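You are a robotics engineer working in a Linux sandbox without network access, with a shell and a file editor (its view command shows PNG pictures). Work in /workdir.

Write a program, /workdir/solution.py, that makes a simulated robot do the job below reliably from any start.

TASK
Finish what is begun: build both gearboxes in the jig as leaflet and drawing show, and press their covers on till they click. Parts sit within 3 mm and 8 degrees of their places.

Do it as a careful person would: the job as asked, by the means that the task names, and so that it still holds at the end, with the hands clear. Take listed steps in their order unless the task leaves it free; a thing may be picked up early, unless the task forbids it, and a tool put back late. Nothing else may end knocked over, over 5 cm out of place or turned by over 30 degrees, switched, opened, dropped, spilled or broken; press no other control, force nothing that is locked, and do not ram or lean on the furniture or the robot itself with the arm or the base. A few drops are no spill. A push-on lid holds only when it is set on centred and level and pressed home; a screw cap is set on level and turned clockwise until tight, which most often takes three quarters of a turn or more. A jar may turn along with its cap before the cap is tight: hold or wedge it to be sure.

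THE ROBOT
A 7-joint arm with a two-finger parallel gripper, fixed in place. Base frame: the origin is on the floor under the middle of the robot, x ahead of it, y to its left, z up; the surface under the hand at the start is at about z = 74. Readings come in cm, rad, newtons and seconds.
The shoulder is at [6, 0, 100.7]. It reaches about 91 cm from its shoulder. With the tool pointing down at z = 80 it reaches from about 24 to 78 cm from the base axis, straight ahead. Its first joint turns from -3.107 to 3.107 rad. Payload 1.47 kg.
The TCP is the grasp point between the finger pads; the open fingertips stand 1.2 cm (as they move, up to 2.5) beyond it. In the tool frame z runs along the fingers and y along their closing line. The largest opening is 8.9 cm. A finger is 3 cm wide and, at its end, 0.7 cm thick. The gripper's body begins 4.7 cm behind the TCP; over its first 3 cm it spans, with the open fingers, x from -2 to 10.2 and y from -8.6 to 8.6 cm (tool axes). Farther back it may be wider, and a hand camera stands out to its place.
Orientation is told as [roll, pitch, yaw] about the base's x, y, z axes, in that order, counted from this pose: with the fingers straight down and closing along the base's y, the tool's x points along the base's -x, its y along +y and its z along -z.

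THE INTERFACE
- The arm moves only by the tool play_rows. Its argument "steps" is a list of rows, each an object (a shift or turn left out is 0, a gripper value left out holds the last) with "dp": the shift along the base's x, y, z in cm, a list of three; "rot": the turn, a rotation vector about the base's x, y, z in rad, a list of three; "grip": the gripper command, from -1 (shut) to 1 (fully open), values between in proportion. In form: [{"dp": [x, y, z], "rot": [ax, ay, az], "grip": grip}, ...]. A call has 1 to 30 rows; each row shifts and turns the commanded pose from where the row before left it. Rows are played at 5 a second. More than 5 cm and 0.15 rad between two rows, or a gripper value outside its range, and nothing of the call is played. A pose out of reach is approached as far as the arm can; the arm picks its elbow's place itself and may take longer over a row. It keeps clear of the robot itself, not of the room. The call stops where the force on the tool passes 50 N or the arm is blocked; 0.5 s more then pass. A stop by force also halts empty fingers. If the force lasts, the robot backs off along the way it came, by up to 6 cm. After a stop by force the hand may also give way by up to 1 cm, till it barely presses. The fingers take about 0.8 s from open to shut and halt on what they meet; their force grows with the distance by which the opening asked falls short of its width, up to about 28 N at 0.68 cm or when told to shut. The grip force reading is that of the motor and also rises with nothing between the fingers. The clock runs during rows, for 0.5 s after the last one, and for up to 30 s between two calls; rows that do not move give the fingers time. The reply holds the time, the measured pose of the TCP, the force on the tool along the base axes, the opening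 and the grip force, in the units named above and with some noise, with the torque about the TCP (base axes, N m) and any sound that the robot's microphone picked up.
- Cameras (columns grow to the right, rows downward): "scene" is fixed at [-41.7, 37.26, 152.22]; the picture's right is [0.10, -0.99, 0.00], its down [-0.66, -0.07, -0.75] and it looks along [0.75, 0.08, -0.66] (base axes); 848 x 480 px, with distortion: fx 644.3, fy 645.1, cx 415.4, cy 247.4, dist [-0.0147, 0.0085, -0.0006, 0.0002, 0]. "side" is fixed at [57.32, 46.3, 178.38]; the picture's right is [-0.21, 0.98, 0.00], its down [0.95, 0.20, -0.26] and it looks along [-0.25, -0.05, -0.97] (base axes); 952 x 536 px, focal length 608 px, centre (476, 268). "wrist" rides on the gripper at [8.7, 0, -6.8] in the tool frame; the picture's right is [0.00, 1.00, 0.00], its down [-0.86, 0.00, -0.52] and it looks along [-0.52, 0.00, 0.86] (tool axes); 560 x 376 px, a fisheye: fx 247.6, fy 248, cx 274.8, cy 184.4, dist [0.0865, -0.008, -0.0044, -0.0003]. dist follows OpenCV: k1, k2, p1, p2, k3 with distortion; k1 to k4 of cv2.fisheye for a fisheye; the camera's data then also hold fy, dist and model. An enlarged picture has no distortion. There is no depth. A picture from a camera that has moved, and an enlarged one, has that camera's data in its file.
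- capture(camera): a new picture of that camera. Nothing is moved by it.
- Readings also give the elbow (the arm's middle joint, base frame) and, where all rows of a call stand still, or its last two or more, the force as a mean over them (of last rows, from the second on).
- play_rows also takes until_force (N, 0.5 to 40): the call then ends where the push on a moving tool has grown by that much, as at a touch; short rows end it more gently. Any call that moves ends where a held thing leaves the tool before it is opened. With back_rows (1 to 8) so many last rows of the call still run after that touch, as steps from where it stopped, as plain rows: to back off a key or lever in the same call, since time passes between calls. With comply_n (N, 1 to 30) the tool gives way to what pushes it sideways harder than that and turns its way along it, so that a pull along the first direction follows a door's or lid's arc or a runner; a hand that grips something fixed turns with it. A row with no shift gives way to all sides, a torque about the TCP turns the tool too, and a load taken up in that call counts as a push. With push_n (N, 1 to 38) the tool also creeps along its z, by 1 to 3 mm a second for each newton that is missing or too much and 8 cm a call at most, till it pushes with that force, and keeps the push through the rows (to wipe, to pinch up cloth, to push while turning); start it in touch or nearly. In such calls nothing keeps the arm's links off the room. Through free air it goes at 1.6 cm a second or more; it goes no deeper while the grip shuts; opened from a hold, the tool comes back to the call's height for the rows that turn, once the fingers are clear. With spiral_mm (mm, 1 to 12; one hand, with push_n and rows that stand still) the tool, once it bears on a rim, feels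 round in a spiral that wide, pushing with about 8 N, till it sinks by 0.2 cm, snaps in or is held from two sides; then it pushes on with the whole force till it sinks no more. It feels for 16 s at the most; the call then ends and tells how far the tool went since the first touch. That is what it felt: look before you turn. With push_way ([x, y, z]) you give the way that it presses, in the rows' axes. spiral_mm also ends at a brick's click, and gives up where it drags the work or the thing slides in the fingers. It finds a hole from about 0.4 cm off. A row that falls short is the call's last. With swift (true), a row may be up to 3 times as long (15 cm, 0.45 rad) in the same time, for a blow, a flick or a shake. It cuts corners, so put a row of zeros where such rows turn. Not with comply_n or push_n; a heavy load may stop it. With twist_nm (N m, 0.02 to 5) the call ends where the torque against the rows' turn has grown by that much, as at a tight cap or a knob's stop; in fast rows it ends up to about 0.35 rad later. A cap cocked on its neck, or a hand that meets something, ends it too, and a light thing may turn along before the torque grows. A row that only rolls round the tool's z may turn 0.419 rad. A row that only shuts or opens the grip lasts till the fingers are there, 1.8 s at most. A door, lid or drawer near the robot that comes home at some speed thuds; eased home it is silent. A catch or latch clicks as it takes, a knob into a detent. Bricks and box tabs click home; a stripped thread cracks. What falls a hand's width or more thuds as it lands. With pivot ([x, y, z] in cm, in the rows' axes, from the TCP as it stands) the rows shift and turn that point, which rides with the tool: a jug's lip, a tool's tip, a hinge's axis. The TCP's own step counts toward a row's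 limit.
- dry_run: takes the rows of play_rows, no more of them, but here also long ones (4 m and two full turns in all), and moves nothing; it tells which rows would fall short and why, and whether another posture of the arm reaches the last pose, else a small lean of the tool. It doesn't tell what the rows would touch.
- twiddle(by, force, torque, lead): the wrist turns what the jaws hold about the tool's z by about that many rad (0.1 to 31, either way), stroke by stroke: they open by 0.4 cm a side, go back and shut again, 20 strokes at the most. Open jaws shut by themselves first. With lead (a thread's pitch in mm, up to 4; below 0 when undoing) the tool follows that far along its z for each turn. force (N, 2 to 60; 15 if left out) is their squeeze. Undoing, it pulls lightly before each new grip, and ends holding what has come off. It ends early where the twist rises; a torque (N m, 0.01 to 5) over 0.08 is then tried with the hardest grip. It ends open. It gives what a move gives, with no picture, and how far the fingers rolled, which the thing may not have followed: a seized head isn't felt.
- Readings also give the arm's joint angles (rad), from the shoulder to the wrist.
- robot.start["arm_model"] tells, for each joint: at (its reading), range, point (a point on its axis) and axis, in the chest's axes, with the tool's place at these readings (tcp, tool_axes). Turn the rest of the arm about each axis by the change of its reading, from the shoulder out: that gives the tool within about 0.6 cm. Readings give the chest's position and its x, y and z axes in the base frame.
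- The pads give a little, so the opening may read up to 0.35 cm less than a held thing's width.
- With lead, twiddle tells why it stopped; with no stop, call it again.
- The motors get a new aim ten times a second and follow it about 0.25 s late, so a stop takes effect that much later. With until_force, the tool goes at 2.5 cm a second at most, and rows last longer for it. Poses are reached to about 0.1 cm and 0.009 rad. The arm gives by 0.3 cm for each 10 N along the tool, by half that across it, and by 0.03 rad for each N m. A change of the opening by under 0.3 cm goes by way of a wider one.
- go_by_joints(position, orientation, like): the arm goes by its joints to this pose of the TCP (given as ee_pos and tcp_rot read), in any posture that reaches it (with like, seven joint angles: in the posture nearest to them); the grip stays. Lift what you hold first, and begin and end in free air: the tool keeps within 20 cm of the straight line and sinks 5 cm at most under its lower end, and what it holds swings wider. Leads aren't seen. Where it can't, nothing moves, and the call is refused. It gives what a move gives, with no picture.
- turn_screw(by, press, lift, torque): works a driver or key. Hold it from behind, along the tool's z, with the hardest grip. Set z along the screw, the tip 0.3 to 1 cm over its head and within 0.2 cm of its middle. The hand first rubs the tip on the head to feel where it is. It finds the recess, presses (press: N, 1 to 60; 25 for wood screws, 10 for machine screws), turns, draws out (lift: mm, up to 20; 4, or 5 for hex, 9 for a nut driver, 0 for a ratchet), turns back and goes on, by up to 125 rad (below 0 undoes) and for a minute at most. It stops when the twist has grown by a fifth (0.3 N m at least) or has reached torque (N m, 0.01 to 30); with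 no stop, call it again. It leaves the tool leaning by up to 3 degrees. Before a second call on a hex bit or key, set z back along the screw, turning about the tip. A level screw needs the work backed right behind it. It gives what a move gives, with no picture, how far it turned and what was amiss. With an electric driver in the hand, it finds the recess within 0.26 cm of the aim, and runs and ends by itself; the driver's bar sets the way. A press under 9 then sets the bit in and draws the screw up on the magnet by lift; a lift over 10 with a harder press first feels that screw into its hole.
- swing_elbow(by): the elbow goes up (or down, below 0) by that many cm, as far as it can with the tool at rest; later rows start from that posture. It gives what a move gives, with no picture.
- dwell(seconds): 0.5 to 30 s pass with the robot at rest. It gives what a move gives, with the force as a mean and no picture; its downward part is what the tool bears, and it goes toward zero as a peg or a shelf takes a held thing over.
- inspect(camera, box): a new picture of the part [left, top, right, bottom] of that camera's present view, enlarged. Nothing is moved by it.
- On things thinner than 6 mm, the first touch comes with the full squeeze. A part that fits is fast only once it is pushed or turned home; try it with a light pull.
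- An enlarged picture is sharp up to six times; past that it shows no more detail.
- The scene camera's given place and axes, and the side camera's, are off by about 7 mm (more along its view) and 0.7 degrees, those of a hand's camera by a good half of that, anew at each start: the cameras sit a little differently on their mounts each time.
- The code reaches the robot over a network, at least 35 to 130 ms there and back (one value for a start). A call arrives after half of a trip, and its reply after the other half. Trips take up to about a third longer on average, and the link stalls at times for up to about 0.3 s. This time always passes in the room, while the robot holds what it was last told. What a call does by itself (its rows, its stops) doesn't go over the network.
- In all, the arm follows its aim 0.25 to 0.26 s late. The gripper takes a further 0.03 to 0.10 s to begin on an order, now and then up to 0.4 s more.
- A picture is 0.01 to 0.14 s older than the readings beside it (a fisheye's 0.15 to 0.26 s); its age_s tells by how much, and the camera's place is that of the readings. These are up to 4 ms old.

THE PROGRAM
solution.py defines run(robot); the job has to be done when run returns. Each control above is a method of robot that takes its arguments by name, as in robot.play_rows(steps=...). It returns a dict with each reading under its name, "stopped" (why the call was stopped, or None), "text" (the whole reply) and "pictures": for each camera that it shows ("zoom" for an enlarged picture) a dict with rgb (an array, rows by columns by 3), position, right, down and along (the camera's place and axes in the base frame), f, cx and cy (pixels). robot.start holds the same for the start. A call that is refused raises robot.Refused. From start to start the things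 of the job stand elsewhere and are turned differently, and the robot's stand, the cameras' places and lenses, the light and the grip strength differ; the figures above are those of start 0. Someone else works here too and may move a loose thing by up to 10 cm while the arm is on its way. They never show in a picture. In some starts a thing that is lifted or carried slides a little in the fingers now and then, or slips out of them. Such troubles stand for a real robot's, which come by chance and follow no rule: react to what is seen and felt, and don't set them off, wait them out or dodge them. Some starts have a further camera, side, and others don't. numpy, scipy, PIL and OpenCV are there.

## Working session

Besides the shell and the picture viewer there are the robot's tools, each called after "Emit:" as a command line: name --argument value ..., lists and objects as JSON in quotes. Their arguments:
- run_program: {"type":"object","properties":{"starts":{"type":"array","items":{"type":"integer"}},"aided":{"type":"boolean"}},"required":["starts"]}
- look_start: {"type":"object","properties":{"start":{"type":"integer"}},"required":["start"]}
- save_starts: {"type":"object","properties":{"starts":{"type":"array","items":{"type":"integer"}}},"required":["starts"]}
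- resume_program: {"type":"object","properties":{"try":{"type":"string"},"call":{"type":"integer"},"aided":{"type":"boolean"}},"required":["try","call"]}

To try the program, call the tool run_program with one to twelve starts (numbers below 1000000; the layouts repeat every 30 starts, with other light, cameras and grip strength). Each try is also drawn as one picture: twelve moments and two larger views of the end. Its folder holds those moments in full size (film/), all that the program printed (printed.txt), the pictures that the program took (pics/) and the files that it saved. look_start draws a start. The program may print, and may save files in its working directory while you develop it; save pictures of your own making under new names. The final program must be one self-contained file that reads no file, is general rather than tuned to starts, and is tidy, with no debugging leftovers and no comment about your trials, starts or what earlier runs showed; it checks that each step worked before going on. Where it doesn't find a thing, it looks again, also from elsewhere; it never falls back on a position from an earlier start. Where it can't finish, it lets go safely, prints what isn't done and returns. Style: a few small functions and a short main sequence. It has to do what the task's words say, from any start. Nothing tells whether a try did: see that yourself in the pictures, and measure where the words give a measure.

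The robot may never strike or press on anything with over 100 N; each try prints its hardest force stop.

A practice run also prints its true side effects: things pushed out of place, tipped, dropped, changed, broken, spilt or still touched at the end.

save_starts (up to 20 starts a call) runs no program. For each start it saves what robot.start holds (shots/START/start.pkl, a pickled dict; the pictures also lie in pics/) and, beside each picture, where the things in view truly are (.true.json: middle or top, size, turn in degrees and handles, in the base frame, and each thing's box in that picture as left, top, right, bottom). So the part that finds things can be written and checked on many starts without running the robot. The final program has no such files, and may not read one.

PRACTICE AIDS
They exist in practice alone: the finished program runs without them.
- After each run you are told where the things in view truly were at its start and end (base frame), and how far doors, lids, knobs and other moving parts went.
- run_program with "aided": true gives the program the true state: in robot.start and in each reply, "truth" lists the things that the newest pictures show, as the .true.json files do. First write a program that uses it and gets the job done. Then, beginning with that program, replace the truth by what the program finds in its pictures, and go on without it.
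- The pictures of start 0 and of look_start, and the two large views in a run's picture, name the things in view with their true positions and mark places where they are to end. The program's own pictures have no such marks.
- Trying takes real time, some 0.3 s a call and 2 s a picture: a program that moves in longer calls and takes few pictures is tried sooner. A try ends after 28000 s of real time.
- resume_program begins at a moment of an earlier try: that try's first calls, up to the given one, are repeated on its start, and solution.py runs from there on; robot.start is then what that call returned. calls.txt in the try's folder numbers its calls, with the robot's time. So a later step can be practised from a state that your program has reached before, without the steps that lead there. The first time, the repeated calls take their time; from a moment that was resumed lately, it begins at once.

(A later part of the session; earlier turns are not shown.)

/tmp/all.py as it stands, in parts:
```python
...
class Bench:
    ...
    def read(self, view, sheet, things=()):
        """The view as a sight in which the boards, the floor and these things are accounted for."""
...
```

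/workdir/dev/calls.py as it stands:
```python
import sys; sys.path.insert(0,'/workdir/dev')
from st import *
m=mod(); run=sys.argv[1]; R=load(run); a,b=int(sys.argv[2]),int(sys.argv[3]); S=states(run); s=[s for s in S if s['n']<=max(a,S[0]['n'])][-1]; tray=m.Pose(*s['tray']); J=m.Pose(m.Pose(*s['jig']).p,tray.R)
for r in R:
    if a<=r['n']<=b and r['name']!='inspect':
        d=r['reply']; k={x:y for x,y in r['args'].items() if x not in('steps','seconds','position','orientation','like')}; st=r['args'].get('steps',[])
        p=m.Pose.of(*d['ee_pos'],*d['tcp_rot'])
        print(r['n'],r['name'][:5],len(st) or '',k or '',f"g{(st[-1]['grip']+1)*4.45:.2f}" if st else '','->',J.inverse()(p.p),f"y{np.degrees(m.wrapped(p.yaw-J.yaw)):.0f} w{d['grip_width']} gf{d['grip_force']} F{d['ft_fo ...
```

```bash
cd /workdir; cat src/40_bench.py src/50_plan.py
```

```text
# ---------------------------------------------------------------- what is where on the bench

BOARD_SLOPE = 1 / np.tan(np.radians(19))
CORRIDOR_Y = -5.0
CAMERA = np.array([-8.7, 0, 6.8])
SWEEPS = ((range(-9, 60, 21), -7), (range(-19, 70, 17), 0), (range(-14, 70, 19), -13))


def hand_points(opening, shut):
    """Points of the hand's underside, with all that the fingers sweep in shutting; the origin is at the tips."""
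    pad = opening / 2
    side = np.vstack([box(np.linspace(-1.6, 1.6, 13), np.linspace(shut / 2, pad + 0.8, 8), (0, 0.3, 0.8, 1.5, 3)),
                      box((-0.9, 0, 0.9), (pad + 1.1, pad + 1.4), (0.85, 2.5, 4)), box((-0.6, 0.6), (pad + 4.2,), (7,)),
                      box((-3, 0, 3), (0, 5.1), (7.2, 10, 14)), box((-10.7, -7, 5.7), (0, 1.4), (8, 12.6)),
                      box((-6, 0, 6), (0, 6), (18, 24, 30))])
    return np.vstack([side, side * (1, -1, 1)])


def tilt(kind, pose):
    """How far the part is from lying as it does in its seat."""
    return abs(np.arcsin(pose.R[2, 1])) if kind.round else np.arccos(np.clip(pose.R[2, 2], -1, 1))


def tidied(kind, pose):
    """Of the poses in which the part looks the same, the most upright."""
    if kind.round:
        return Pose.of(*pose.p, roll=np.arcsin(pose.R[2, 1]), yaw=np.arctan2(-pose.R[0, 1], pose.R[1, 1]))
    return pose @ Pose.of(roll=np.pi) if kind in (MOTOR, COVER) and pose.R[2, 2] < 0 else pose


def resting_heights(kind):
    return TABLE_Z - kind.shape.corners[:, 2].min() + np.array([0, TRAY_TOP])


class Bench:
    """Knows where things lie and how high they stand, and brings the hand there."""

    def __init__(self, hand):
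        self.hand, self.tray = hand, calibrate(hand)
        self.plan = Sheet(self.tray @ Pose.of(20, -2), (130, 60), 0.1)
        self.forks = [self.tray @ fork for fork in FORKS]
        self.jig, self.parts = None, []
        views = []
        for xs, y in SWEEPS:
            views += self.sweep(xs, y)
            self.map_table(views)
            sights = self.read_from_afar(views)
            self.jig = spot(sights, JIG, [Pose.of(yaw=yaw) for yaw in np.radians(range(-90, 90, 15))], TABLE_Z)
            if self.jig:
                break
        else:
            raise Trouble("the jig wasn't found")
        self.housings, self.slots = map(list, zip(*[self.find_housing(self.jig @ pocket) for pocket in POCKETS]))
        self.list_parts(sights)

    def list_parts(self, sights):
        """Notes roughly where the parts lie: the wheels and pawls in the forks, the rest on the table."""
        wheels = [kind for kind in 2 * LEAFLET_ORDER if kind.on_axle]
        ways = [[max((fork, fork @ FLIP), key=lambda pose: match(sights, kind.shape, pose)) for fork in self.forks]
                for kind in wheels]
        scores = [[likeness(sights, kind.shape, pose) for pose in poses] for kind, poses in zip(wheels, ways)]
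        self.parts = [Part(wheels[n], ways[n][fork]) for n, fork in zip(*linear_sum_assignment(scores, maximize=True))]
        for shape, pose in self.others(None) + [(HOUSING, housing) for housing in self.housings]:
            account_for(sights, shape, pose)
        for kind in (COVER, COVER, MOTOR, MOTOR, RACK, RACK):
            pose = spot(sights, kind.shape, turns(), resting_heights(kind)[0])
            if pose:
                account_for(sights, kind.shape, pose)
            self.parts.append(Part(kind, pose or self.jig, lost=pose is None))

    def part(self, kind, n):
        return [part for part in self.parts if part.kind is kind][n]

    def seat(self, kind, n):
        """Where such a part belongs in housing n; the rack's knob also has to pass the jig's slot."""
        aside = self.housings[n].inverse()(self.slots[n])[1] * (kind is RACK)
        return self.housings[n] @ Pose(kind.seat) @ Pose.of(y=min(aside, 0.6 * aside))

    def others(self, part):
        """The shapes and poses of the jig and of the other parts whose places are known."""
        things = [(other.kind.shape, other.pose) for other in self.parts if other is not part and not other.lost]
        return things + [(JIG, self.jig)] * bool(self.jig)

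    # -- room and ways

    def map_table(self, views):
        """Notes the table's colour and outline, and the boards that lean at its back."""
        strip = Sheet(self.tray @ Pose.of(0, -11), (20, 8), 0.2)
        colours = np.vstack([view.sample(strip.points).reshape(-1, 3) for view in views])
        self.table_colour = np.median(colours[colours.any(1)], 0)
        wood = paper = False
        for view in views:
            sight = Sight(view, self.plan, self.table_colour)
            wood, paper = wood | (sight["table"] > 0), paper | (sight["white"] > 0)
        wood = ndimage.binary_opening(wood, np.ones((5, 60)))
        table = cv2.fillConvexPoly(np.zeros(wood.shape, np.uint8), cv2.convexHull(max(outlines(wood), key=len)), 1)
        paper = ndimage.binary_opening(paper, iterations=2) & (self.tray.inverse()(self.plan.points)[..., 1] > 0)
        labels, _ = ndimage.label(paper)
        paper &= np.bincount(labels.ravel())[labels] * self.plan.step ** 2 > 15
        depth = np.cumsum(ndimage.binary_opening(np.maximum.accumulate(paper), np.ones((1, 25))), 0)
        self.ground = np.float32(TABLE_Z + depth * self.plan.step * BOARD_SLOPE)
        self.on_table = (table > 0) & ~ndimage.binary_dilation(depth, iterations=2)

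    def relief(self, part):
        """The height of the highest other thing over each cell of the plan."""
        heights = self.ground.copy()
        points = np.vstack([pose(shape.cloud) for shape, pose in [(TRAY, self.tray), *self.others(part)]])
        np.maximum.at(heights, self.plan.index(points), points[:, 2])
        return heights

    def headroom(self, points, heights):
        return (points[:, 2] - heights[self.plan.index(points)]).min()

    def travel(self, goal, height=CRUISE_Z):
        """Goes over everything to above goal; it turns, and passes the boards, only well in front of them."""
        hand = self.hand
        ends = [pose.at_height(max(height, pose.p[2])) for pose in (hand.aim, goal)]
        depths = [self.tray.inverse()(pose.p)[1] for pose in ends]
        if abs(wrist_yaw(goal) - hand.yaw) > 0.3 or max(depths) > 3.5 and np.linalg.norm(ends[0].p - ends[1].p) > 10:
            ends[1:1] = [pose.shifted(min(0, CORRIDOR_Y - y) * self.tray.R[:, 1]) for pose, y in zip(ends, depths)]
        return hand.go(*ends)

    def travel_empty(self, goal):
        """The same for an empty hand, whose arm is first put in a good posture."""
        hand = self.hand
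        if abs(hand.reading["joint angles"][2]) > 0.7:
            self.travel(self.tray @ Pose.of(np.clip(self.tray.inverse()(hand.aim.p)[0], 0, 35), -10, 16))
            hand.unwind()
        return self.travel(goal)

    def viewpoints(self, target, height, angles):
        """Hand poses that show the target at these angles (ahead, aside) from under the camera."""
        body = hand_points(self.hand.opening + 1, 0) - 3 * UP
        eyes = [height * np.r_[-np.tan(np.radians(pair)), 1] for pair in angles]
        for lean, rise, turn in itertools.product((0, 0.2, 0.4, 0.6), (1, 1.3), sorted(range(-6, 6), key=abs)):
            frame = leaning(target, lean) @ Pose.of(yaw=self.hand.yaw + turn * np.pi / 6)
            poses = [frame @ Pose(rise * eye - CAMERA) for eye in eyes]
            if all(in_reach(pose) and self.headroom(pose(body), self.ground) > 2.5 for pose in poses):
                return poses
        return []

    # -- looking

    def sweep(self, xs, y):
        """Pictures of the table from high up, two at each of these places along it."""
        views = []
        for x in xs:
            poses = [leaning(self.tray((x, y, 0)), lean) @ Pose.of(z=20, yaw=self.tray.yaw) for lean in (0, 0.15, 0.3)]
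            for pose in [pose for pose in poses if in_reach(pose)][:1]:
                self.travel_empty(pose)
                views += [self.hand.zoom(pose(box((-14, 10), span, (-20,))), rest=span[0] < -9) for span in ((-22, 2), (-2, 22))]
        return views

    def read(self, view, sheet, things=()):
        """The view as a sight in which the boards, the floor and these things are accounted for."""
        sight = Sight(view, sheet, self.table_colour)
        rays = sheet.points - sight.eye
        sight.free &= self.on_table[self.plan.index(sight.eye + rays * (TABLE_Z - sight.eye[2]) / rays[..., 2:])]
        for shape, pose in things:
            sight.account_for(shape, pose)
        return sight

    def read_from_afar(self, views, things=()):
        return [self.read(view, Sheet(Pose(view.middle(TABLE_Z + 1), self.tray.R), (34, 34), 0.1), things) for view in views]

    def close_up(self, target, sheet, height):
        """Three enlarged pictures of the sheet, from round the target."""
        views = []
        for pose in self.viewpoints(target, height, ((3, 0), (24, 21), (24, -21))):
            self.hand.go(pose) if views else self.travel_empty(pose)
            views.append(self.hand.zoom(sheet.points[::20, ::20].reshape(-1, 3)))
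        return views

    def fit_housing(self, views, guesses):
        """The housing's pose, if the views show it clearly."""
        sheet = Sheet(guesses[0].shifted(JIG_TOP * UP), (14, 5), 0.03)
        sights = [self.read(view, sheet, [(part.kind.shape, part.pose) for part in self.parts
                                          if part.kind is RACK and not part.lost]) for view in views]
        pose = best_fit(sights, HOUSING, guesses, FLAT)
        return by_edges(views, pose) if likeness(sights, HOUSING, pose) > 0.3 else None

    def find_housing(self, pocket):
        """The pose of the housing in this pocket, and the middle of the jig's slot at its end."""
        sheet = Sheet(pocket.shifted(JIG_TOP * UP), (14, 5), 0.03)
        for height in (15, 18):
            views = self.close_up(sheet.frame.p, sheet, height)
            pose = self.fit_housing(views, [pocket, pocket @ FLIP])
            if pose:
                across = Sheet(pose @ Pose.of(SLOT_X, 0, JIG_TOP, yaw=np.pi / 2), (3, 0.4), 0.01)
                y = shift_to_edges(views, [across], (-SLOT_WIDTH / 2, SLOT_WIDTH / 2), np.arange(-0.25, 0.25, 0.005))
                return pose, pose((SLOT_X, y, 0))
        raise Trouble("a housing wasn't found in the jig")

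    def measure(self, sights, part, guess, least):
        """The part's pose in close sights: near the guess if it lies there, or else any; None if it isn't seen."""
        kind, shape = part.kind, part.kind.shape
        if not (part.lost or part.askew):
            pose = best_fit(sights, shape, [best_fit(sights, shape, [guess, guess @ FLIP], FLAT)], FREE)
            pose = tidied(kind, pose)
            if tilt(kind, pose) < 0.3 and abs(pose.p[2] - guess.p[2]) < 0.45 and likeness(sights, shape, pose) > 1.4 * least:
                return pose
        guesses = [sights[0].scan(shape, way)[1] for way in turns(kind.rolls, kind.pitches)]
        guesses = [pose.at_height(TABLE_Z + z) for pose in guesses for z in np.arange(0.5, 3.6, 0.5)]
        pose = tidied(kind, best_fit(sights, shape, guesses, FREE))
        floor = TABLE_Z + 1.1 * (np.abs(self.jig.inverse()(pose.p)[:2]) < (6, 4)).all()
        return pose if likeness(sights, shape, pose) > least and pose.p[2] > floor + 0.05 else None

    def at_rest(self, sights, kind, pose):
        """The pose made exact, if the part lies in a fork or flat on the table or the tray."""
        if kind.on_axle:
            for fork in (fork @ flip for fork in self.forks for flip in (Pose(), FLIP)):
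                miss = (fork.inverse() @ pose).minus(Pose())
                if (np.abs(miss) < (0.15, 0.7, 0.17, 0.15, 0.1, 0.1)).all():
                    return fork @ Pose.of(y=miss[1])
            return pose
        level = best_fit(sights, kind.shape, [Pose.of(*pose.p[:2], z, yaw=pose.yaw) for z in resting_heights(kind)], FLAT)
        return level if match(sights, kind.shape, level) > 0.93 * match(sights, kind.shape, pose) else pose

    def examine(self, part, guess):
        """Looks closely for the part where it is guessed to be, and at a housing under it; tells whether it is there."""
        kind, reach = part.kind, part.kind.shape.radius + 1.7
        under = [n for n, housing in enumerate(self.housings) if (np.abs(housing.inverse()(guess.p)[:2]) < (7, 2.2)).all()]
        sheet = Sheet(Pose(guess.p, self.tray.R), (2 * reach, 2 * reach), 0.03)
        target, shown = guess.p, sheet
        for housing in (self.housings[n] for n in under):
            target = housing(np.clip(housing.inverse()(guess.p), -2.5, 2.5))
            shown = Sheet(housing.shifted(JIG_TOP * UP), (14, 7), 0.03)
        views = self.close_up(target, shown, 11 + 0.8 * reach)
        sights = [self.read(view, sheet, self.others(part)) for view in views]
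        pose = self.measure(sights, part, guess, 0.3 if not under else 0.2 if part.lost else 0.15) if views else None
        if pose is None:
            return False
        part.pose, part.lost = pose if under else self.at_rest(sights, kind, pose), False
        for n in under * (kind is not COVER):
            self.housings[n] = self.fit_housing(views, [self.housings[n]]) or self.housings[n]
        return True

    def find(self, part):
        """Finds the part: where it was last, else near there, else anywhere on the table."""
        if not part.lost and self.examine(part, part.pose):
            return
        part.lost, kind = True, part.kind
        x, y, _ = self.tray.inverse()(part.pose.p)
        for xs, y in (([x + 2], min(y, 0)), *SWEEPS):
            sights = self.read_from_afar(self.sweep(xs, y), [(TRAY, self.tray), *self.others(part)])
            for _ in range(3 * bool(sights)):
                guess = spot(sights, kind.shape, turns(kind.rolls[::2], kind.pitches[::4], 30), TABLE_Z + 1)
                if guess is None:
                    break
                if self.examine(part, guess):
                    return
                account_for(sights, kind.shape, guess)
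        raise Trouble(f"a {kind.name} wasn't found")


# ---------------------------------------------------------------- choosing how to grip

APPROACH_GAP, RELEASE_GAP, SQUEEZE = 1.0, 0.6, 0.5
RELEASE_Z = TABLE_Z + JIG_TOP + 0.12
PITCHES = np.radians(range(-55, 56, 5))


@dataclass
class Move:
    """Where the fingertips take a part and let it go, how wide it is there, and where it is to end."""
    pick: Pose
    release: Pose
    width: float
    goal: Pose
    rough: bool = False    # the part may turn in the fingers as they shut


def tool_at(tips, width):
    return tips.backed(tip_depth(max(width, 1.6)))


def room(bench, tips, width, gap, heights):
    """How far the hand is above things with its tips there; very negative if it can't get there."""
    if not in_reach(tool_at(tips, width)):
        return -np.inf
    return bench.headroom(tips(hand_points(width + gap, width)), heights)


def direct_move(bench, part, seat, tips, width):
    """The move straight to the seat with the fingertips at this point of the part, if there is room for it."""
    def twist(hold):
        return sum(abs(wrist_yaw(end @ hold) - wrist_yaw(bench.tray)) for end in (part.pose, seat))

    heights = bench.relief(part)
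    for hold in sorted((Pose(tips), Pose(tips) @ FLIP), key=twist):
        pick, release = part.pose @ hold, seat @ hold
        release = release.at_height(max(release.p[2], RELEASE_Z))
        if room(bench, pick, width, APPROACH_GAP, heights) > 0.05 < room(bench, release, width, RELEASE_GAP, bench.ground):
            return Move(pick, release, width, seat)
    return None


def seating_move(bench, part, seat):
    """The move to the seat in the part's usual grip, if it lies level."""
    kind = part.kind
    return direct_move(bench, part, seat, kind.tips, kind.width) if tilt(kind, part.pose) < 0.1 else None


def squaring_move(bench, part, seat):
    """The move that takes a wheel off the edges of its notches, by the top of its disc, and sets it square into them."""
    disc, lying = part.kind.shape.pieces[0], seat.inverse() @ part.pose
    middle, on_both_ends = disc.mean(0), tilt(part.kind, lying) < 0.07
    x = lying(middle if on_both_ends else (0, -np.sign(lying.R[2, 1]), 0))[0]
    part.pose = seat @ Pose((x, lying(middle)[1] - middle[1], 0.2 if on_both_ends else 0.08))
    goal = seat.at_height(part.pose.p[2] + 0.15)
    moves = (direct_move(bench, part, goal, (x, middle[1], 0.36), np.ptp(disc[:, 1])) for x in (1.25, 1.45))
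    return next(filter(None, moves), None)


def pinches(part, cloud, axes, pitches, rough):
    """The cost, the tips' pose and the width of each way to pinch the part along one of these axes."""
    stride = max(0.2, part.kind.shape.radius / 10)
    for axis, pitch in itertools.product(axes, np.radians(pitches)):
        ahead = np.cross(axis, UP) / np.hypot(*axis[:2])
        frame = Pose(part.pose.p, np.c_[ahead, axis, np.cross(ahead, axis)]) @ Pose.of(pitch=pitch)
        x, y, z = (frame.inverse() @ part.pose)(cloud).T
        for shift, tip in itertools.product(np.arange(x.min() - 1.2, x.max() + 1.2, stride), np.arange(z.min(), z.max(), 0.1)):
            inside = np.minimum(1.5 - np.abs(x - shift), z - tip)
            if inside.max() > 0.15:
                low, high = y[inside > -0.1].min(), y[inside > -0.1].max()
                depth = min(inside[y < low + 0.02].max(), inside[y > high - 0.02].max()) + rough * inside.max() / 2
                if depth > 0.15 - 0.1 * rough and high - low < 7:
                    cost = 3 * max(0, 0.5 - depth) + 0.3 * abs(pitch) + 0.1 * abs(shift) + 0.4 * (high - low < 0.6 and not rough)
                    yield cost, frame @ Pose((shift, (low + high) / 2, tip)), high - low


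def clear_place(bench, part, heights):
    """The nearest place on the bare table, in easy reach, with room all round the part."""
    space = ndimage.distance_transform_edt(bench.on_table & (heights <= TABLE_Z)) * bench.plan.step
    points = bench.plan.points
    span = np.linalg.norm(points - SHOULDER, axis=2)
    costs = (np.linalg.norm(points - part.pose.p, axis=2) + 10 * np.maximum(0, part.kind.shape.radius + 4 - space)
             + 99 * ((span < 45) | (span > 65) | (bench.tray.inverse()(points)[..., 1] > CORRIDOR_Y)))
    return points.reshape(-1, 3)[costs.argmin()]


def fork_set_downs(bench, cloud, hold, width, heights, forks, pitch):
    """The drop and the tips' pose for each way to set the held wheel or pawl into a fork, at this pitch of the hand."""
    axis = (Pose.of(pitch=pitch) @ hold).R[:, 1]
    for fork in forks if abs(axis[2]) < 0.12 else []:
        turned = Pose.of(pitch=pitch, yaw=fork.yaw - np.arctan2(-axis[0], axis[1]))
        tips = turned.shifted(fork.p - turned(hold.p))
        foot = (tips @ hold)(cloud)[:, 2].min() - TABLE_Z - TRAY_TOP
        drop = max(0.05, -foot, 0.1 - room(bench, tips, width, RELEASE_GAP, heights))
        if drop < 0.3:
            yield drop, tips.shifted(drop * UP)


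def table_set_downs(bench, part, cloud, hold, width, heights, place, pitch):
    """The same for setting the held part down at the place."""
    for yaw in ((part.pose @ hold.inverse()).yaw, bearing(Pose(place)) - np.pi):
        turned = Pose.of(pitch=pitch, yaw=yaw)
        tips = turned.shifted(place - turned(hold.p) * (1, 1, 0) - ((turned @ hold)(cloud)[:, 2].min() - 0.05) * UP)
        drop = max(0, 0.1 - room(bench, tips, width, RELEASE_GAP, heights))
        if drop < 0.6:
            yield drop, tips.shifted(drop * UP)


def set_downs(bench, part, cloud, hold, width, heights, place, forks, budget):
    """The cost and the tips' pose for setting the held part down as level as can be: in a fork, and at the place."""
    ends = {pitch: Pose(R=Pose.of(pitch=pitch).R @ hold.R) for pitch in PITCHES}
    costs = sorted((tilt(part.kind, end) - 0.3 * end(cloud)[:, 2].min() + 0.15 * abs(pitch), pitch) for pitch, end in ends.items())
    in_fork = ((cost + drop, tips) for cost, pitch in costs if cost < budget
               for drop, tips in fork_set_downs(bench, cloud, hold, width, heights, forks, pitch))
    on_table = ((2 * (cost + part.kind.on_axle) + drop, tips) for cost, pitch in costs if 2 * (cost + part.kind.on_axle) < budget
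                for drop, tips in table_set_downs(bench, part, cloud, hold, width, heights, place, pitch))
    return [*itertools.islice(in_fork, 1), *itertools.islice(on_table, 1)]


def staging_move(bench, part, attempt):
    """The best move that brings an awkward part to where, and nearer to how, its usual grip needs it.

    With each attempt the choice is left more to chance, so that a grip that fails isn't tried for ever.
    """
    shape, heights, chance = part.kind.shape, bench.relief(part), np.random.default_rng(attempt).random
    cloud = np.vstack([filled(piece, shape.radius / 12) for piece in shape.pieces])
    place, best = clear_place(bench, part, heights), (np.inf, None)
    forks = [fork @ flip for fork in sorted(bench.forks, key=lambda fork: np.linalg.norm(fork.p - part.pose.p))
             if part.kind.on_axle and heights[bench.plan.index(fork.p)] < fork.p[2] for flip in (Pose(), FLIP)]
    own_axes = [axis for axis in (*part.pose.R.T, *-part.pose.R.T) if abs(axis[2]) < 0.3]
    any_axes = [(bench.tray @ way).R[:, 1] for way in turns(step=15)]
    for rough, axes, pitches in ((False, own_axes, (0, -15, 15, -30, 30, -45, 45, -55, 55)), (True, any_axes, (0, -25, 25))):
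        ways = [(cost + 0.1 * attempt * chance(), *rest) for cost, *rest in pinches(part, cloud, axes, pitches, rough)]
        for cost, pick, width in sorted(ways, key=lambda way: way[0]):
            if cost < best[0] and room(bench, pick, width, APPROACH_GAP, heights) > 0.05:
                hold = pick.inverse() @ part.pose
                for extra, release in set_downs(bench, part, cloud, hold, width, heights, place, forks[:4 * (not rough)], best[0] - cost):
                    if cost + extra < best[0]:
                        best = (cost + extra, Move(pick, release, width, release @ hold, rough))
        if best[1]:
            return best[1]
    return None
```

```bash
cd /workdir; cat src/60_job.py; grep -n "passed\|BLOCK" runs/025_start54/log.txt; python3 dev/calls.py runs/025_start54 545 562
```

```text
# ---------------------------------------------------------------- the job

def holds(hand, move):
    return max(0.1, 0 if move.rough else move.width - 0.35) < hand.width < move.width + 0.3


def withdraw(hand, opening):
    """Opens, and draws the fingers straight out."""
    hand.open_to(opening)
    hand.go(hand.aim.backed(1.5), step=0.6)


def pick(bench, move, height):
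    """Grips the part; gives the tool's pose for letting it go, or None if the fingers didn't close on it."""
    hand, grasp = bench.hand, tool_at(move.pick, move.width)
    hand.opening = move.width + APPROACH_GAP
    if bench.travel(grasp.backed(2.2), height) and hand.go(grasp.backed(2.2)) and hand.settle(grasp, (0.1, 0.06, 0.05)):
        miss = (grasp.inverse() @ hand.pose).p
        hand.open_to(0.0 if move.rough else max(0.0, move.width - SQUEEZE), rows=5)
        if holds(hand, move):
            return tool_at(move.release, move.width) @ Pose.of(x=miss[0])
    withdraw(hand, move.width + APPROACH_GAP)
    return None


def lower(hand, release, way=np.zeros(3), starts=(0,), end=0):
    """Lowers the held part till it rests. It comes down at the first of the starts along the way that is free, and is slid to the end."""
    for start in starts:
        low = release.shifted(start * way)
        if hand.settle(low.shifted(0.8 * UP), (0.04, 0.04, 0.06)) and hand.feel_to(low, 5, step=0.15):
            hand.go(hand.aim.shifted((end - start) * way))
            return


def lay_in(hand, kind, move, release):
    """Brings the held part to its seat, keeping the motor and the cover clear of the rib in front of the motor."""
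    if kind is MOTOR:
        lower(hand, release, move.goal.R[:, 0], (-0.11,), 0.11)
    elif kind is COVER:
        lower(hand, release, move.goal.R[:, 0], (0.12, 0.27, -0.05))
    elif hand.settle(release, (0.025, 0.03, 0.05)) and kind.on_axle and move.width == kind.width:
        hand.open_to(move.width + RELEASE_GAP)
        hand.open_to(move.width - 0.2)    # shutting once more centres an axle that has come down on a wall


def carry(bench, part, move, to_seat):
    """Makes the move, and notes where to look for the part next."""
    hand, height = bench.hand, CRUISE_Z + (0 if to_seat else part.kind.shape.radius / 2)
    release = pick(bench, move, height)
    if release is None:
        return
    arrived = (hand.go(hand.aim.shifted(1.2 * UP), step=0.5) and bench.travel(release, height)
               and hand.go(release.shifted(1.2 * UP)))
    if holds(hand, move) and arrived:
        lay_in(hand, part.kind, move, release) if to_seat else lower(hand, release)
        part.pose = move.goal
    elif holds(hand, move):
        hand.feel_to(hand.aim.at_height(TABLE_Z + 2.7), 4)
        part.pose, part.lost = hand.pose, True
    withdraw(hand, move.width + RELEASE_GAP)


def fingertips_on(bench, frame):
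    """The tool's pose with its fingertips at the frame, the handier way round."""
    tools = [(frame @ flip).backed(tip_depth(bench.hand.opening)) for flip in (Pose(), FLIP)]
    return min(tools, key=lambda tool: abs(wrist_yaw(tool) - bench.hand.yaw) + 9 * (not in_reach(tool)))


def top_of(bench, kind, n):
    """Where the fingertips, set for it, come to rest over a seated part: on the motor, or else on the walls."""
    x, z, bench.hand.opening = {MOTOR: (0, 0.6, 0.4), RACK: (0.8, 0, 0.4)}.get(kind, (1, 0, 1.55))
    return bench.housings[n] @ Pose.of(kind.seat[0] + x, 0, JIG_TOP + z)


def feels_down(bench, kind, n):
    """Whether the fingertips come down as far as they do over a seated part."""
    hand, tool = bench.hand, fingertips_on(bench, top_of(bench, kind, n))
    if bench.travel(tool) and hand.feel_to(tool.shifted(0.3 * UP), 5):
        hand.go(tool.shifted(-0.15 * UP), step=0.15)
    height = hand.pose.p[2] - tool.p[2]
    hand.go(tool.shifted(2 * UP))
    return height < 0.09


def rub_in(bench, part, n):
    """Rubs a part that has caught on an edge toward its seat: a rack sideways, all else lengthways."""
    hand, top = bench.hand, top_of(bench, part.kind, n)
    lying = bench.seat(part.kind, n).inverse() @ part.pose
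    if part.kind is RACK:
        stroke = (0, 0.5 if lying.R[2, 1] < -0.7 else -0.5)
    else:
        stroke = (np.copysign(0.5, lying.p[0]) if part.kind.on_axle else 0.25, 0)
    path = [fingertips_on(bench, top @ Pose.of(*np.multiply(stroke, way), 0.08)) for way in (1, -1, 1)[:3 - (part.kind is RACK)]]
    if bench.travel(path[0]) and hand.settle(path[0].shifted(0.6 * UP), 0.05):
        hand.go(*path, step=0.1)
    hand.go(hand.aim.shifted(1.5 * UP))


def press_home(bench, cover, n, heard):
    """Presses on the cover with the fingertips; tells whether it has clicked and lies at its height."""
    hand, seat = bench.hand, bench.seat(COVER, n)
    hand.opening = 0.8
    for x, force in ((-0.5, 12), (-3.5, 20), (3.5, 20), (-0.5, 30)):
        top = fingertips_on(bench, seat @ Pose.of(x, 0, 0.5))
        bench.travel(top, top.p[2] + 1.5)
        hand.go(top.shifted(0.9 * UP))
        hand.feel_to(top.shifted(-1.5 * UP), force, step=0.12)
        gap = hand.pose.p[2] - top.p[2]
        hand.go(top.shifted(1.5 * UP))
        if abs(gap) < 0.15 and any("snap" in sound or "click" in sound for sound in hand.sounds[heard:]):
            return True
        if abs(gap) > 0.25:
            break
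    cover.pose, cover.lost = seat.shifted(gap * UP), gap < -0.25
    return False


def is_within(part, seat, shifts, turn):
    """Whether the part is within these shifts of its seat and within this turn; a motor's roll is left to the touch."""
    miss = (seat.inverse() @ part.pose).minus(Pose())
    angle = np.arccos(min(1, part.pose.R[:, 0] @ seat.R[:, 0])) if part.kind is MOTOR else np.linalg.norm(miss[3:])
    return not part.lost and (np.abs(miss[:3]) < shifts).all() and angle < turn


def is_over_seat(bench, part, n):
    return is_within(part, bench.seat(part.kind, n), (1.3, 0.5, 0.7), 0.6)


def sits(bench, part, n):
    """Whether the part has been felt and seen in its seat; otherwise it is found where it lies."""
    placed = is_over_seat(bench, part, n)
    down = placed and feels_down(bench, part.kind, n)
    part.askew = placed and not down and part.kind is RACK
    bench.find(part)
    return down and is_within(part, bench.seat(part.kind, n), (0.35, 0.35, 0.5), 0.45)


def bring(bench, part, n, attempt):
    """Carries the part to its seat, or, if it lies awkwardly or has to come out again, to a better place."""
    move = None if is_over_seat(bench, part, n) else seating_move(bench, part, bench.seat(part.kind, n))
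    aside = None if move else staging_move(bench, part, attempt)
    if move or aside:
        carry(bench, part, move or aside, to_seat=bool(move))


def install(bench, part, n):
    """Brings the part to its seat in housing n, and makes sure that it sits there."""
    kind, mends = part.kind, 0
    for attempt in range(ATTEMPTS):
        if sits(bench, part, n):
            return
        if is_over_seat(bench, part, n) and mends < 4:
            mends += 1
            move = squaring_move(bench, part, bench.seat(kind, n)) if kind.round else None
            carry(bench, part, move, to_seat=True) if move else rub_in(bench, part, n)
        else:
            mends = 0
            bring(bench, part, n, attempt)
    raise Trouble(f"a {kind.name} couldn't be brought to its seat")


def recheck(bench, n):
    """Feels over all that is in housing n, from the rack back to the motor, and mends what has come up."""
    for kind in sorted(LEAFLET_ORDER[:-1], key=lambda kind: -kind.seat[0]):
        if not feels_down(bench, kind, n):
            install(bench, bench.part(kind, n), n)
    bench.housings[n], _ = bench.find_housing(bench.housings[n])


def close(bench, cover, n):
    """Lays the cover on housing n and presses it home; a cover that doesn't click is taken off, and put on anew."""
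    heard, checked = len(bench.hand.sounds), False
    for attempt in range(ATTEMPTS):
        if is_over_seat(bench, cover, n):
            checked = False
            if press_home(bench, cover, n, heard):
                return
        if not is_over_seat(bench, cover, n):
            if not checked:
                recheck(bench, n)
            checked = True
            bench.find(cover)
        bring(bench, cover, n, attempt)
    raise Trouble("a cover didn't click on")


def run(robot):
    hand = Hand(robot)
    hand.opening = 3.0
    steps = [(kind, n) for kind in LEAFLET_ORDER for n in range(len(POCKETS))]
    try:
        bench = Bench(hand)
        while steps:
            kind, n = steps[0]
            (close if kind is COVER else install)(bench, bench.part(kind, n), n)
            steps.pop(0)
        print("Both gearboxes are built, and their covers have clicked on.")
    except (Trouble, robot.Refused) as trouble:
        print(f"Stopped, as {trouble}. Not done:", ", ".join(f"{kind.name} {n + 1}" for kind, n in steps))
    hand.go(hand.aim.at_height(max(hand.aim.p[2], TABLE_Z + 18)))
68:[558 1014s]    # stopped in row 2: the force on the tool passed its limit at 54 N (the readings are from after the stop); the commanded pose is now the measured one  [] [41.58, 44.12, 77.4] 1.78
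545 play_ 4  g2.80 -> [-21.01   6.06   8.34] y-0 w2.77 gf0.1 F[1.0, 0.6, -0.8] 
546 dwell    -> [-21.     6.03   8.36] y-0 w2.77 gf0.1 F[-0.7, 0.1, 0.2] 
548 play_ 30  g3.14 -> [-20.98   1.29   7.25] y-180 w3.11 gf0.1 F[-0.7, -0.4, -0.4] 
549 play_ 1  g3.14 -> [-20.95   1.26   7.2 ] y-180 w3.11 gf0.0 F[-0.2, 0.2, -0.3] 
550 play_ 2  g3.14 -> [-21.03   1.25   5.39] y-180 w3.11 gf0.0 F[0.1, -0.4, 0.4] 
551 play_ 6 {'until_force': 5} g3.14 -> [-20.94   1.18   3.54] y-180 w3.11 gf0.1 F[-0.1, -0.1, -0.2] 
552 play_ 4  g3.14 -> [-20.86   1.1    3.24] y-180 w3.11 gf0.0 F[0.1, -0.1, -0.9] 
553 play_ 4  g3.14 -> [-20.93   1.05   3.15] y-180 w3.11 gf0.1 F[0.5, 0.1, 0.3] 
554 play_ 4  g3.14 -> [-20.98   1.12   3.15] y180 w3.11 gf0.1 F[0.3, 1.4, -0.8] 
555 play_ 4  g3.14 -> [-20.98   1.09   3.17] y180 w3.11 gf0.1 F[-0.5, -0.5, -0.2] 
556 play_ 5  g0.00 -> [-20.95   1.21   3.32] y180 w1.78 gf27.8 F[1.1, 2.1, 2.5] 
557 play_ 4  g0.00 -> [-20.94   1.19   3.34] y-180 w1.78 gf28.6 F[10.1, 12.9, -20.7] 
558 play_ 5  g0.00 -> [-20.92   1.21   3.4 ] y-180 w1.78 gf27.9 F[2.3, 4.7, -3.0] stopped in row 2: the force on the tool passed its
559 play_ 3 {'until_force': 4} g0.00 -> [-20.93   1.21   3.4 ] y-180 w1.78 gf27.7 F[1.9, 4.0, 1.0] stopped in row 2: the force on the tool changed by
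560 play_ 3  g2.74 -> [-20.93   1.22   3.4 ] y-180 w2.83 gf0.0 F[0.2, -0.4, 0.2] 
561 play_ 4  g2.74 -> [-21.04   1.06   5.05] y-180 w2.83 gf0.1 F[-0.1, 0.0, -0.1] 
562 play_ 30  g2.74 -> [-18.85   1.01  20.22] y-0 w2.83 gf0.0 F[-0.4, 0.2, -0.6] 
```

```bash
cd /workdir; cp -r src src_bak_0500; cat dev/ed.py; cat src/*.py > /tmp/s.py; awk 'length>120{print FILENAME": "FNR": "length}' src/*.py | wc -l;  awk 'length>120{print FILENAME": "FNR": "length}' src/*.py | tr '\n' ' '; python3 - <<'E'
import ast,re,collections
s=open('/tmp/s.py').read()
t=ast.parse(s)
names=set()
for n in ast.walk(t):
    if isinstance(n,(ast.FunctionDef,ast.ClassDef)): names.add(n.name)
    if isinstance(n,ast.Name) and isinstance(n.ctx,ast.Store): names.add(n.id)
    if isinstance(n,ast.Attribute) and isinstance(n.ctx,ast.Store): names.add(n.attr)
    if isinstance(n,ast.alias): names.add(n.asname or n.name)
    if isinstance(n,ast.arg): names.add(n.arg)
for k in sorted(names):
    if len(re.findall(r'\b'+re.escape(k)+r'\b',s))<2: print('unused',k)
# unused locals / args
for f in ast.walk(t):
    if isinstance(f,ast.FunctionDef):
        st={n.id for n in ast.walk(f) if isinstance(n,ast.Name) and isinstance(n.ctx,ast.Store)}|{a.arg for a in f.args.args}
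        ld={n.id for n in ast.walk(f) if isinstance(n,ast.Name) and isinstance(n.ctx,ast.Load)}
        u=st-ld-{'_','self'}
        if u: print(f.name,u)
E
cat dev/hooks.py | head -80
```

```text
def sub(f,a,b):
    f='/workdir/src/'+f; s=open(f).read(); assert s.count(a)==1,(f,s.count(a),a); open(f,'w').write(s.replace(a,b))
def between(f,a,b,new):
    f='/workdir/src/'+f; s=open(f).read(); i=s.index(a); j=s.index(b,i) if b else len(s); open(f,'w').write(s[:i]+new+s[j:])
20
src/10_base.py: 261: 121 src/15_models.py: 109: 122 src/30_fit.py: 53: 125 src/30_fit.py: 65: 123 src/40_bench.py: 153: 129 src/40_bench.py: 166: 125 src/40_bench.py: 202: 125 src/40_bench.py: 218: 122 src/40_bench.py: 222: 121 src/40_bench.py: 224: 123 src/50_plan.py: 40: 123 src/50_plan.py: 52: 121 src/50_plan.py: 69: 127 src/50_plan.py: 75: 129 src/50_plan.py: 114: 131 src/50_plan.py: 117: 129 src/50_plan.py: 134: 125 src/50_plan.py: 139: 138 src/60_job.py: 29: 138 src/60_job.py: 95: 129 unused __call__
unused __getitem__
unused __matmul__
unused run


import time as _time
np.set_printoptions(precision=2, suppress=True, linewidth=200)
_NAME = {'motor': 'can motor', 'rack': 'slide rack', 'cover': 'housing cover'}
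_R = [None]
def L(*a): _R[0].log(*a)
def _truth(name, p):
    T = [t for t in getattr(_R[0], 'lastpic', {}).get('truth', []) if t['name'] == _NAME.get(name, name)] if 'lastpic' in _R[0].__dict__ else []
    return min(T, key=lambda t: np.linalg.norm(np.array(t['centre']) - p)) if T else None
def _wrap(owner, name, after=None, before=None):
    f = owner[name] if isinstance(owner, dict) else getattr(owner, name)
    def g(*a, **k):
        if before: before(*a, **k)
        t = _time.process_time(); r = f(*a, **k)
        if after: after(r, _time.process_time() - t, *a, **k)
        return r
    owner.__setitem__(name, g) if isinstance(owner, dict) else setattr(owner, name, g)
def _pp(b, p): return f"{b.jig.inverse()(p.p)} y{np.degrees(wrapped(p.yaw - b.jig.yaw)):.0f}"
def _state(b):
    import pickle
    P = lambda p: (p.p, p.R)
    d = dict(slots=getattr(b, 'slots', None), fix=P(b.hand.fix), tray=P(b.tray), jig=P(b.jig), housings=[P(h) for h in getattr(b, 'housings', [])], parts=[(p.kind.name, P(p.pose), p.lost) for p in b.parts], colour=b.table_colour, n=_R[0].n)
    return d
def _dump(kind, b, **k):
    import pickle
    with open('states.pkl', 'ab') as f: pickle.dump(dict(kind=kind, **_state(b), **k), f)
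def _a_meas(r, t, b, sights, part, guess, least):
    if r is None: L('  measure', part.kind.name, 'NONE', f'{t:.0f}s'); return
    tr = _truth(part.kind.name, r.p)
    L('  measure', part.kind.name, _pp(b, r), f'tilt {np.degrees(tilt(part.kind, r)):.0f} like {likeness(sights, part.kind.shape, r):.2f} {t:.0f}s',
      *([f"err {np.linalg.norm(r.p - tr['centre']):.1f} z{tr['centre'][2] - 74:.1f} t{tr['tilt']}"] if tr else []))
def _b_exam(b, part, guess):
    _R[0].tag = 'examine ' + part.kind.name; _dump('examine', b, part=b.parts.index(part), guess=(guess.p, guess.R))
    if part.lost: L('  EXAMINE lost', part.kind.name, _pp(b, guess))
def _a_house(r, t, b, views, guesses):
    tr = _truth('housing half', guesses[0].p)
    if r is None: L('  HOUSING none'); return
    L('  housing', _pp(b, r), f'{np.degrees(wrapped(r.yaw - b.tray.yaw)):.1f}', *([f"err {((r.p - tr['centre']) @ r.R)[:2]}"] if tr else []))
def _b_sweep(b, xs, y): _R[0].tag = 'sweep'; L('SWEEP' if b.parts else 'sweep', np.round(list(xs)), round(y))
def _a_list(r, t, b, sights):
    import pickle
    pickle.dump((b.ground, b.on_table), open('ground.pkl', 'wb')) if False else np.savez_compressed('ground.npz', ground=b.ground, on_table=b.on_table)
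    L('parts', f'{t:.0f}s', ' | '.join(f"{p.kind.name[:4]} {'LOST' if p.lost else np.round(b.jig.inverse()(p.pose.p)[:2], 1)}" for p in b.parts))
def _att(p): return np.degrees(Rotation.from_matrix(p.R).as_euler('xyz')).round()
def _b_carry(b, part, move, to_seat):
    _R[0].tag = 'carry'; _dump('carry', b, part=b.parts.index(part))
    if not to_seat: L('STAGE', part.kind.name, 'ROUGH' * move.rough, f'w {move.width:.2f} pick', _pp(b, move.pick), _att(move.pick)[:2], 'release', _pp(b, move.release), _att(move.release)[:2], f'tilt {np.degrees(tilt(part.kind, move.goal)):.0f}')
def _a_carry(r, t, b, part, move, to_seat):
    if part.pose is not move.goal: L('  DROPPED', part.kind.name, _pp(b, part.pose))
def _a_pick(r, t, b, move, height):
    if r is None: L('  PICK FAILED', b.hand.width, move.width)
def _a_within(r, t, part, seat, shifts, turn):
    m = part.pose.minus(seat)
    if np.linalg.norm(m[:3]) < 1.8 and np.size(shifts) > 1 and shifts[0] < 1: L('  near' if r else '  NOT NEAR', part.kind.name, m[:3] @ seat.R, np.degrees(m[3:] @ seat.R).round())
def _a_stage(r, t, b, part, chance):
    if r is None: L('NO MOVE', part.kind.name)
    if t > 10: L('  staging took', round(t))
_wrap(Bench, 'measure', _a_meas); _wrap(Bench, 'examine', before=_b_exam); _wrap(Bench, 'fit_housing', _a_house)
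_wrap(Bench, 'sweep', before=_b_sweep); _wrap(Bench, 'list_parts', _a_list)
_wrap(Bench, 'find_housing', before=lambda b, p: (setattr(_R[0], 'tag', 'housing'), _dump('housing', b, pocket=(p.p, p.R))))
_wrap(Hand, 'unwind', lambda r, t, h: L('  unwind', h.reading['joint angles']))
_wrap(Hand, 'settle', lambda r, t, h, g, *a: None if r else L('  SETTLE failed', h.pose.minus(g)))
_G = globals()
_wrap(_G, 'carry', _a_carry, _b_carry); _wrap(_G, 'pick', _a_pick); _wrap(_G, 'is_within', _a_within); _wrap(_G, 'staging_move', _a_stage)
_wrap(_G, 'install', before=lambda b, part, n: L('install', part.kind.name, n))
_wrap(_G, 'close', before=lambda b, part, n: L('install', part.kind.name, n))
_wrap(_G, 'press_home', lambda r, t, b, c, n, h: L('  pressed' if r else '  PRESS FAILED', b.hand.sounds[h:]))
_run = run
def run(robot):
    _R[0] = Recorder(robot); _R[0].tag = 'cal'
    try: _run(_R[0])
    finally: L('end', round(_time.process_time()))
_wrap(_G, 'rub_in', None, lambda b, part, n: (L('  RUB'), _dump('rub', b)))
_wrap(_G, 'feels_down', lambda r, t, b, k, n: L('  felt' if r else '  FELT HIGH', k.name, round(_R[0].before['ee_pos'][2] - 78.49, 2)))
_wrap(_G, 'squaring_move', lambda r, t, *a: L('  SQUARE', bool(r)))
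```

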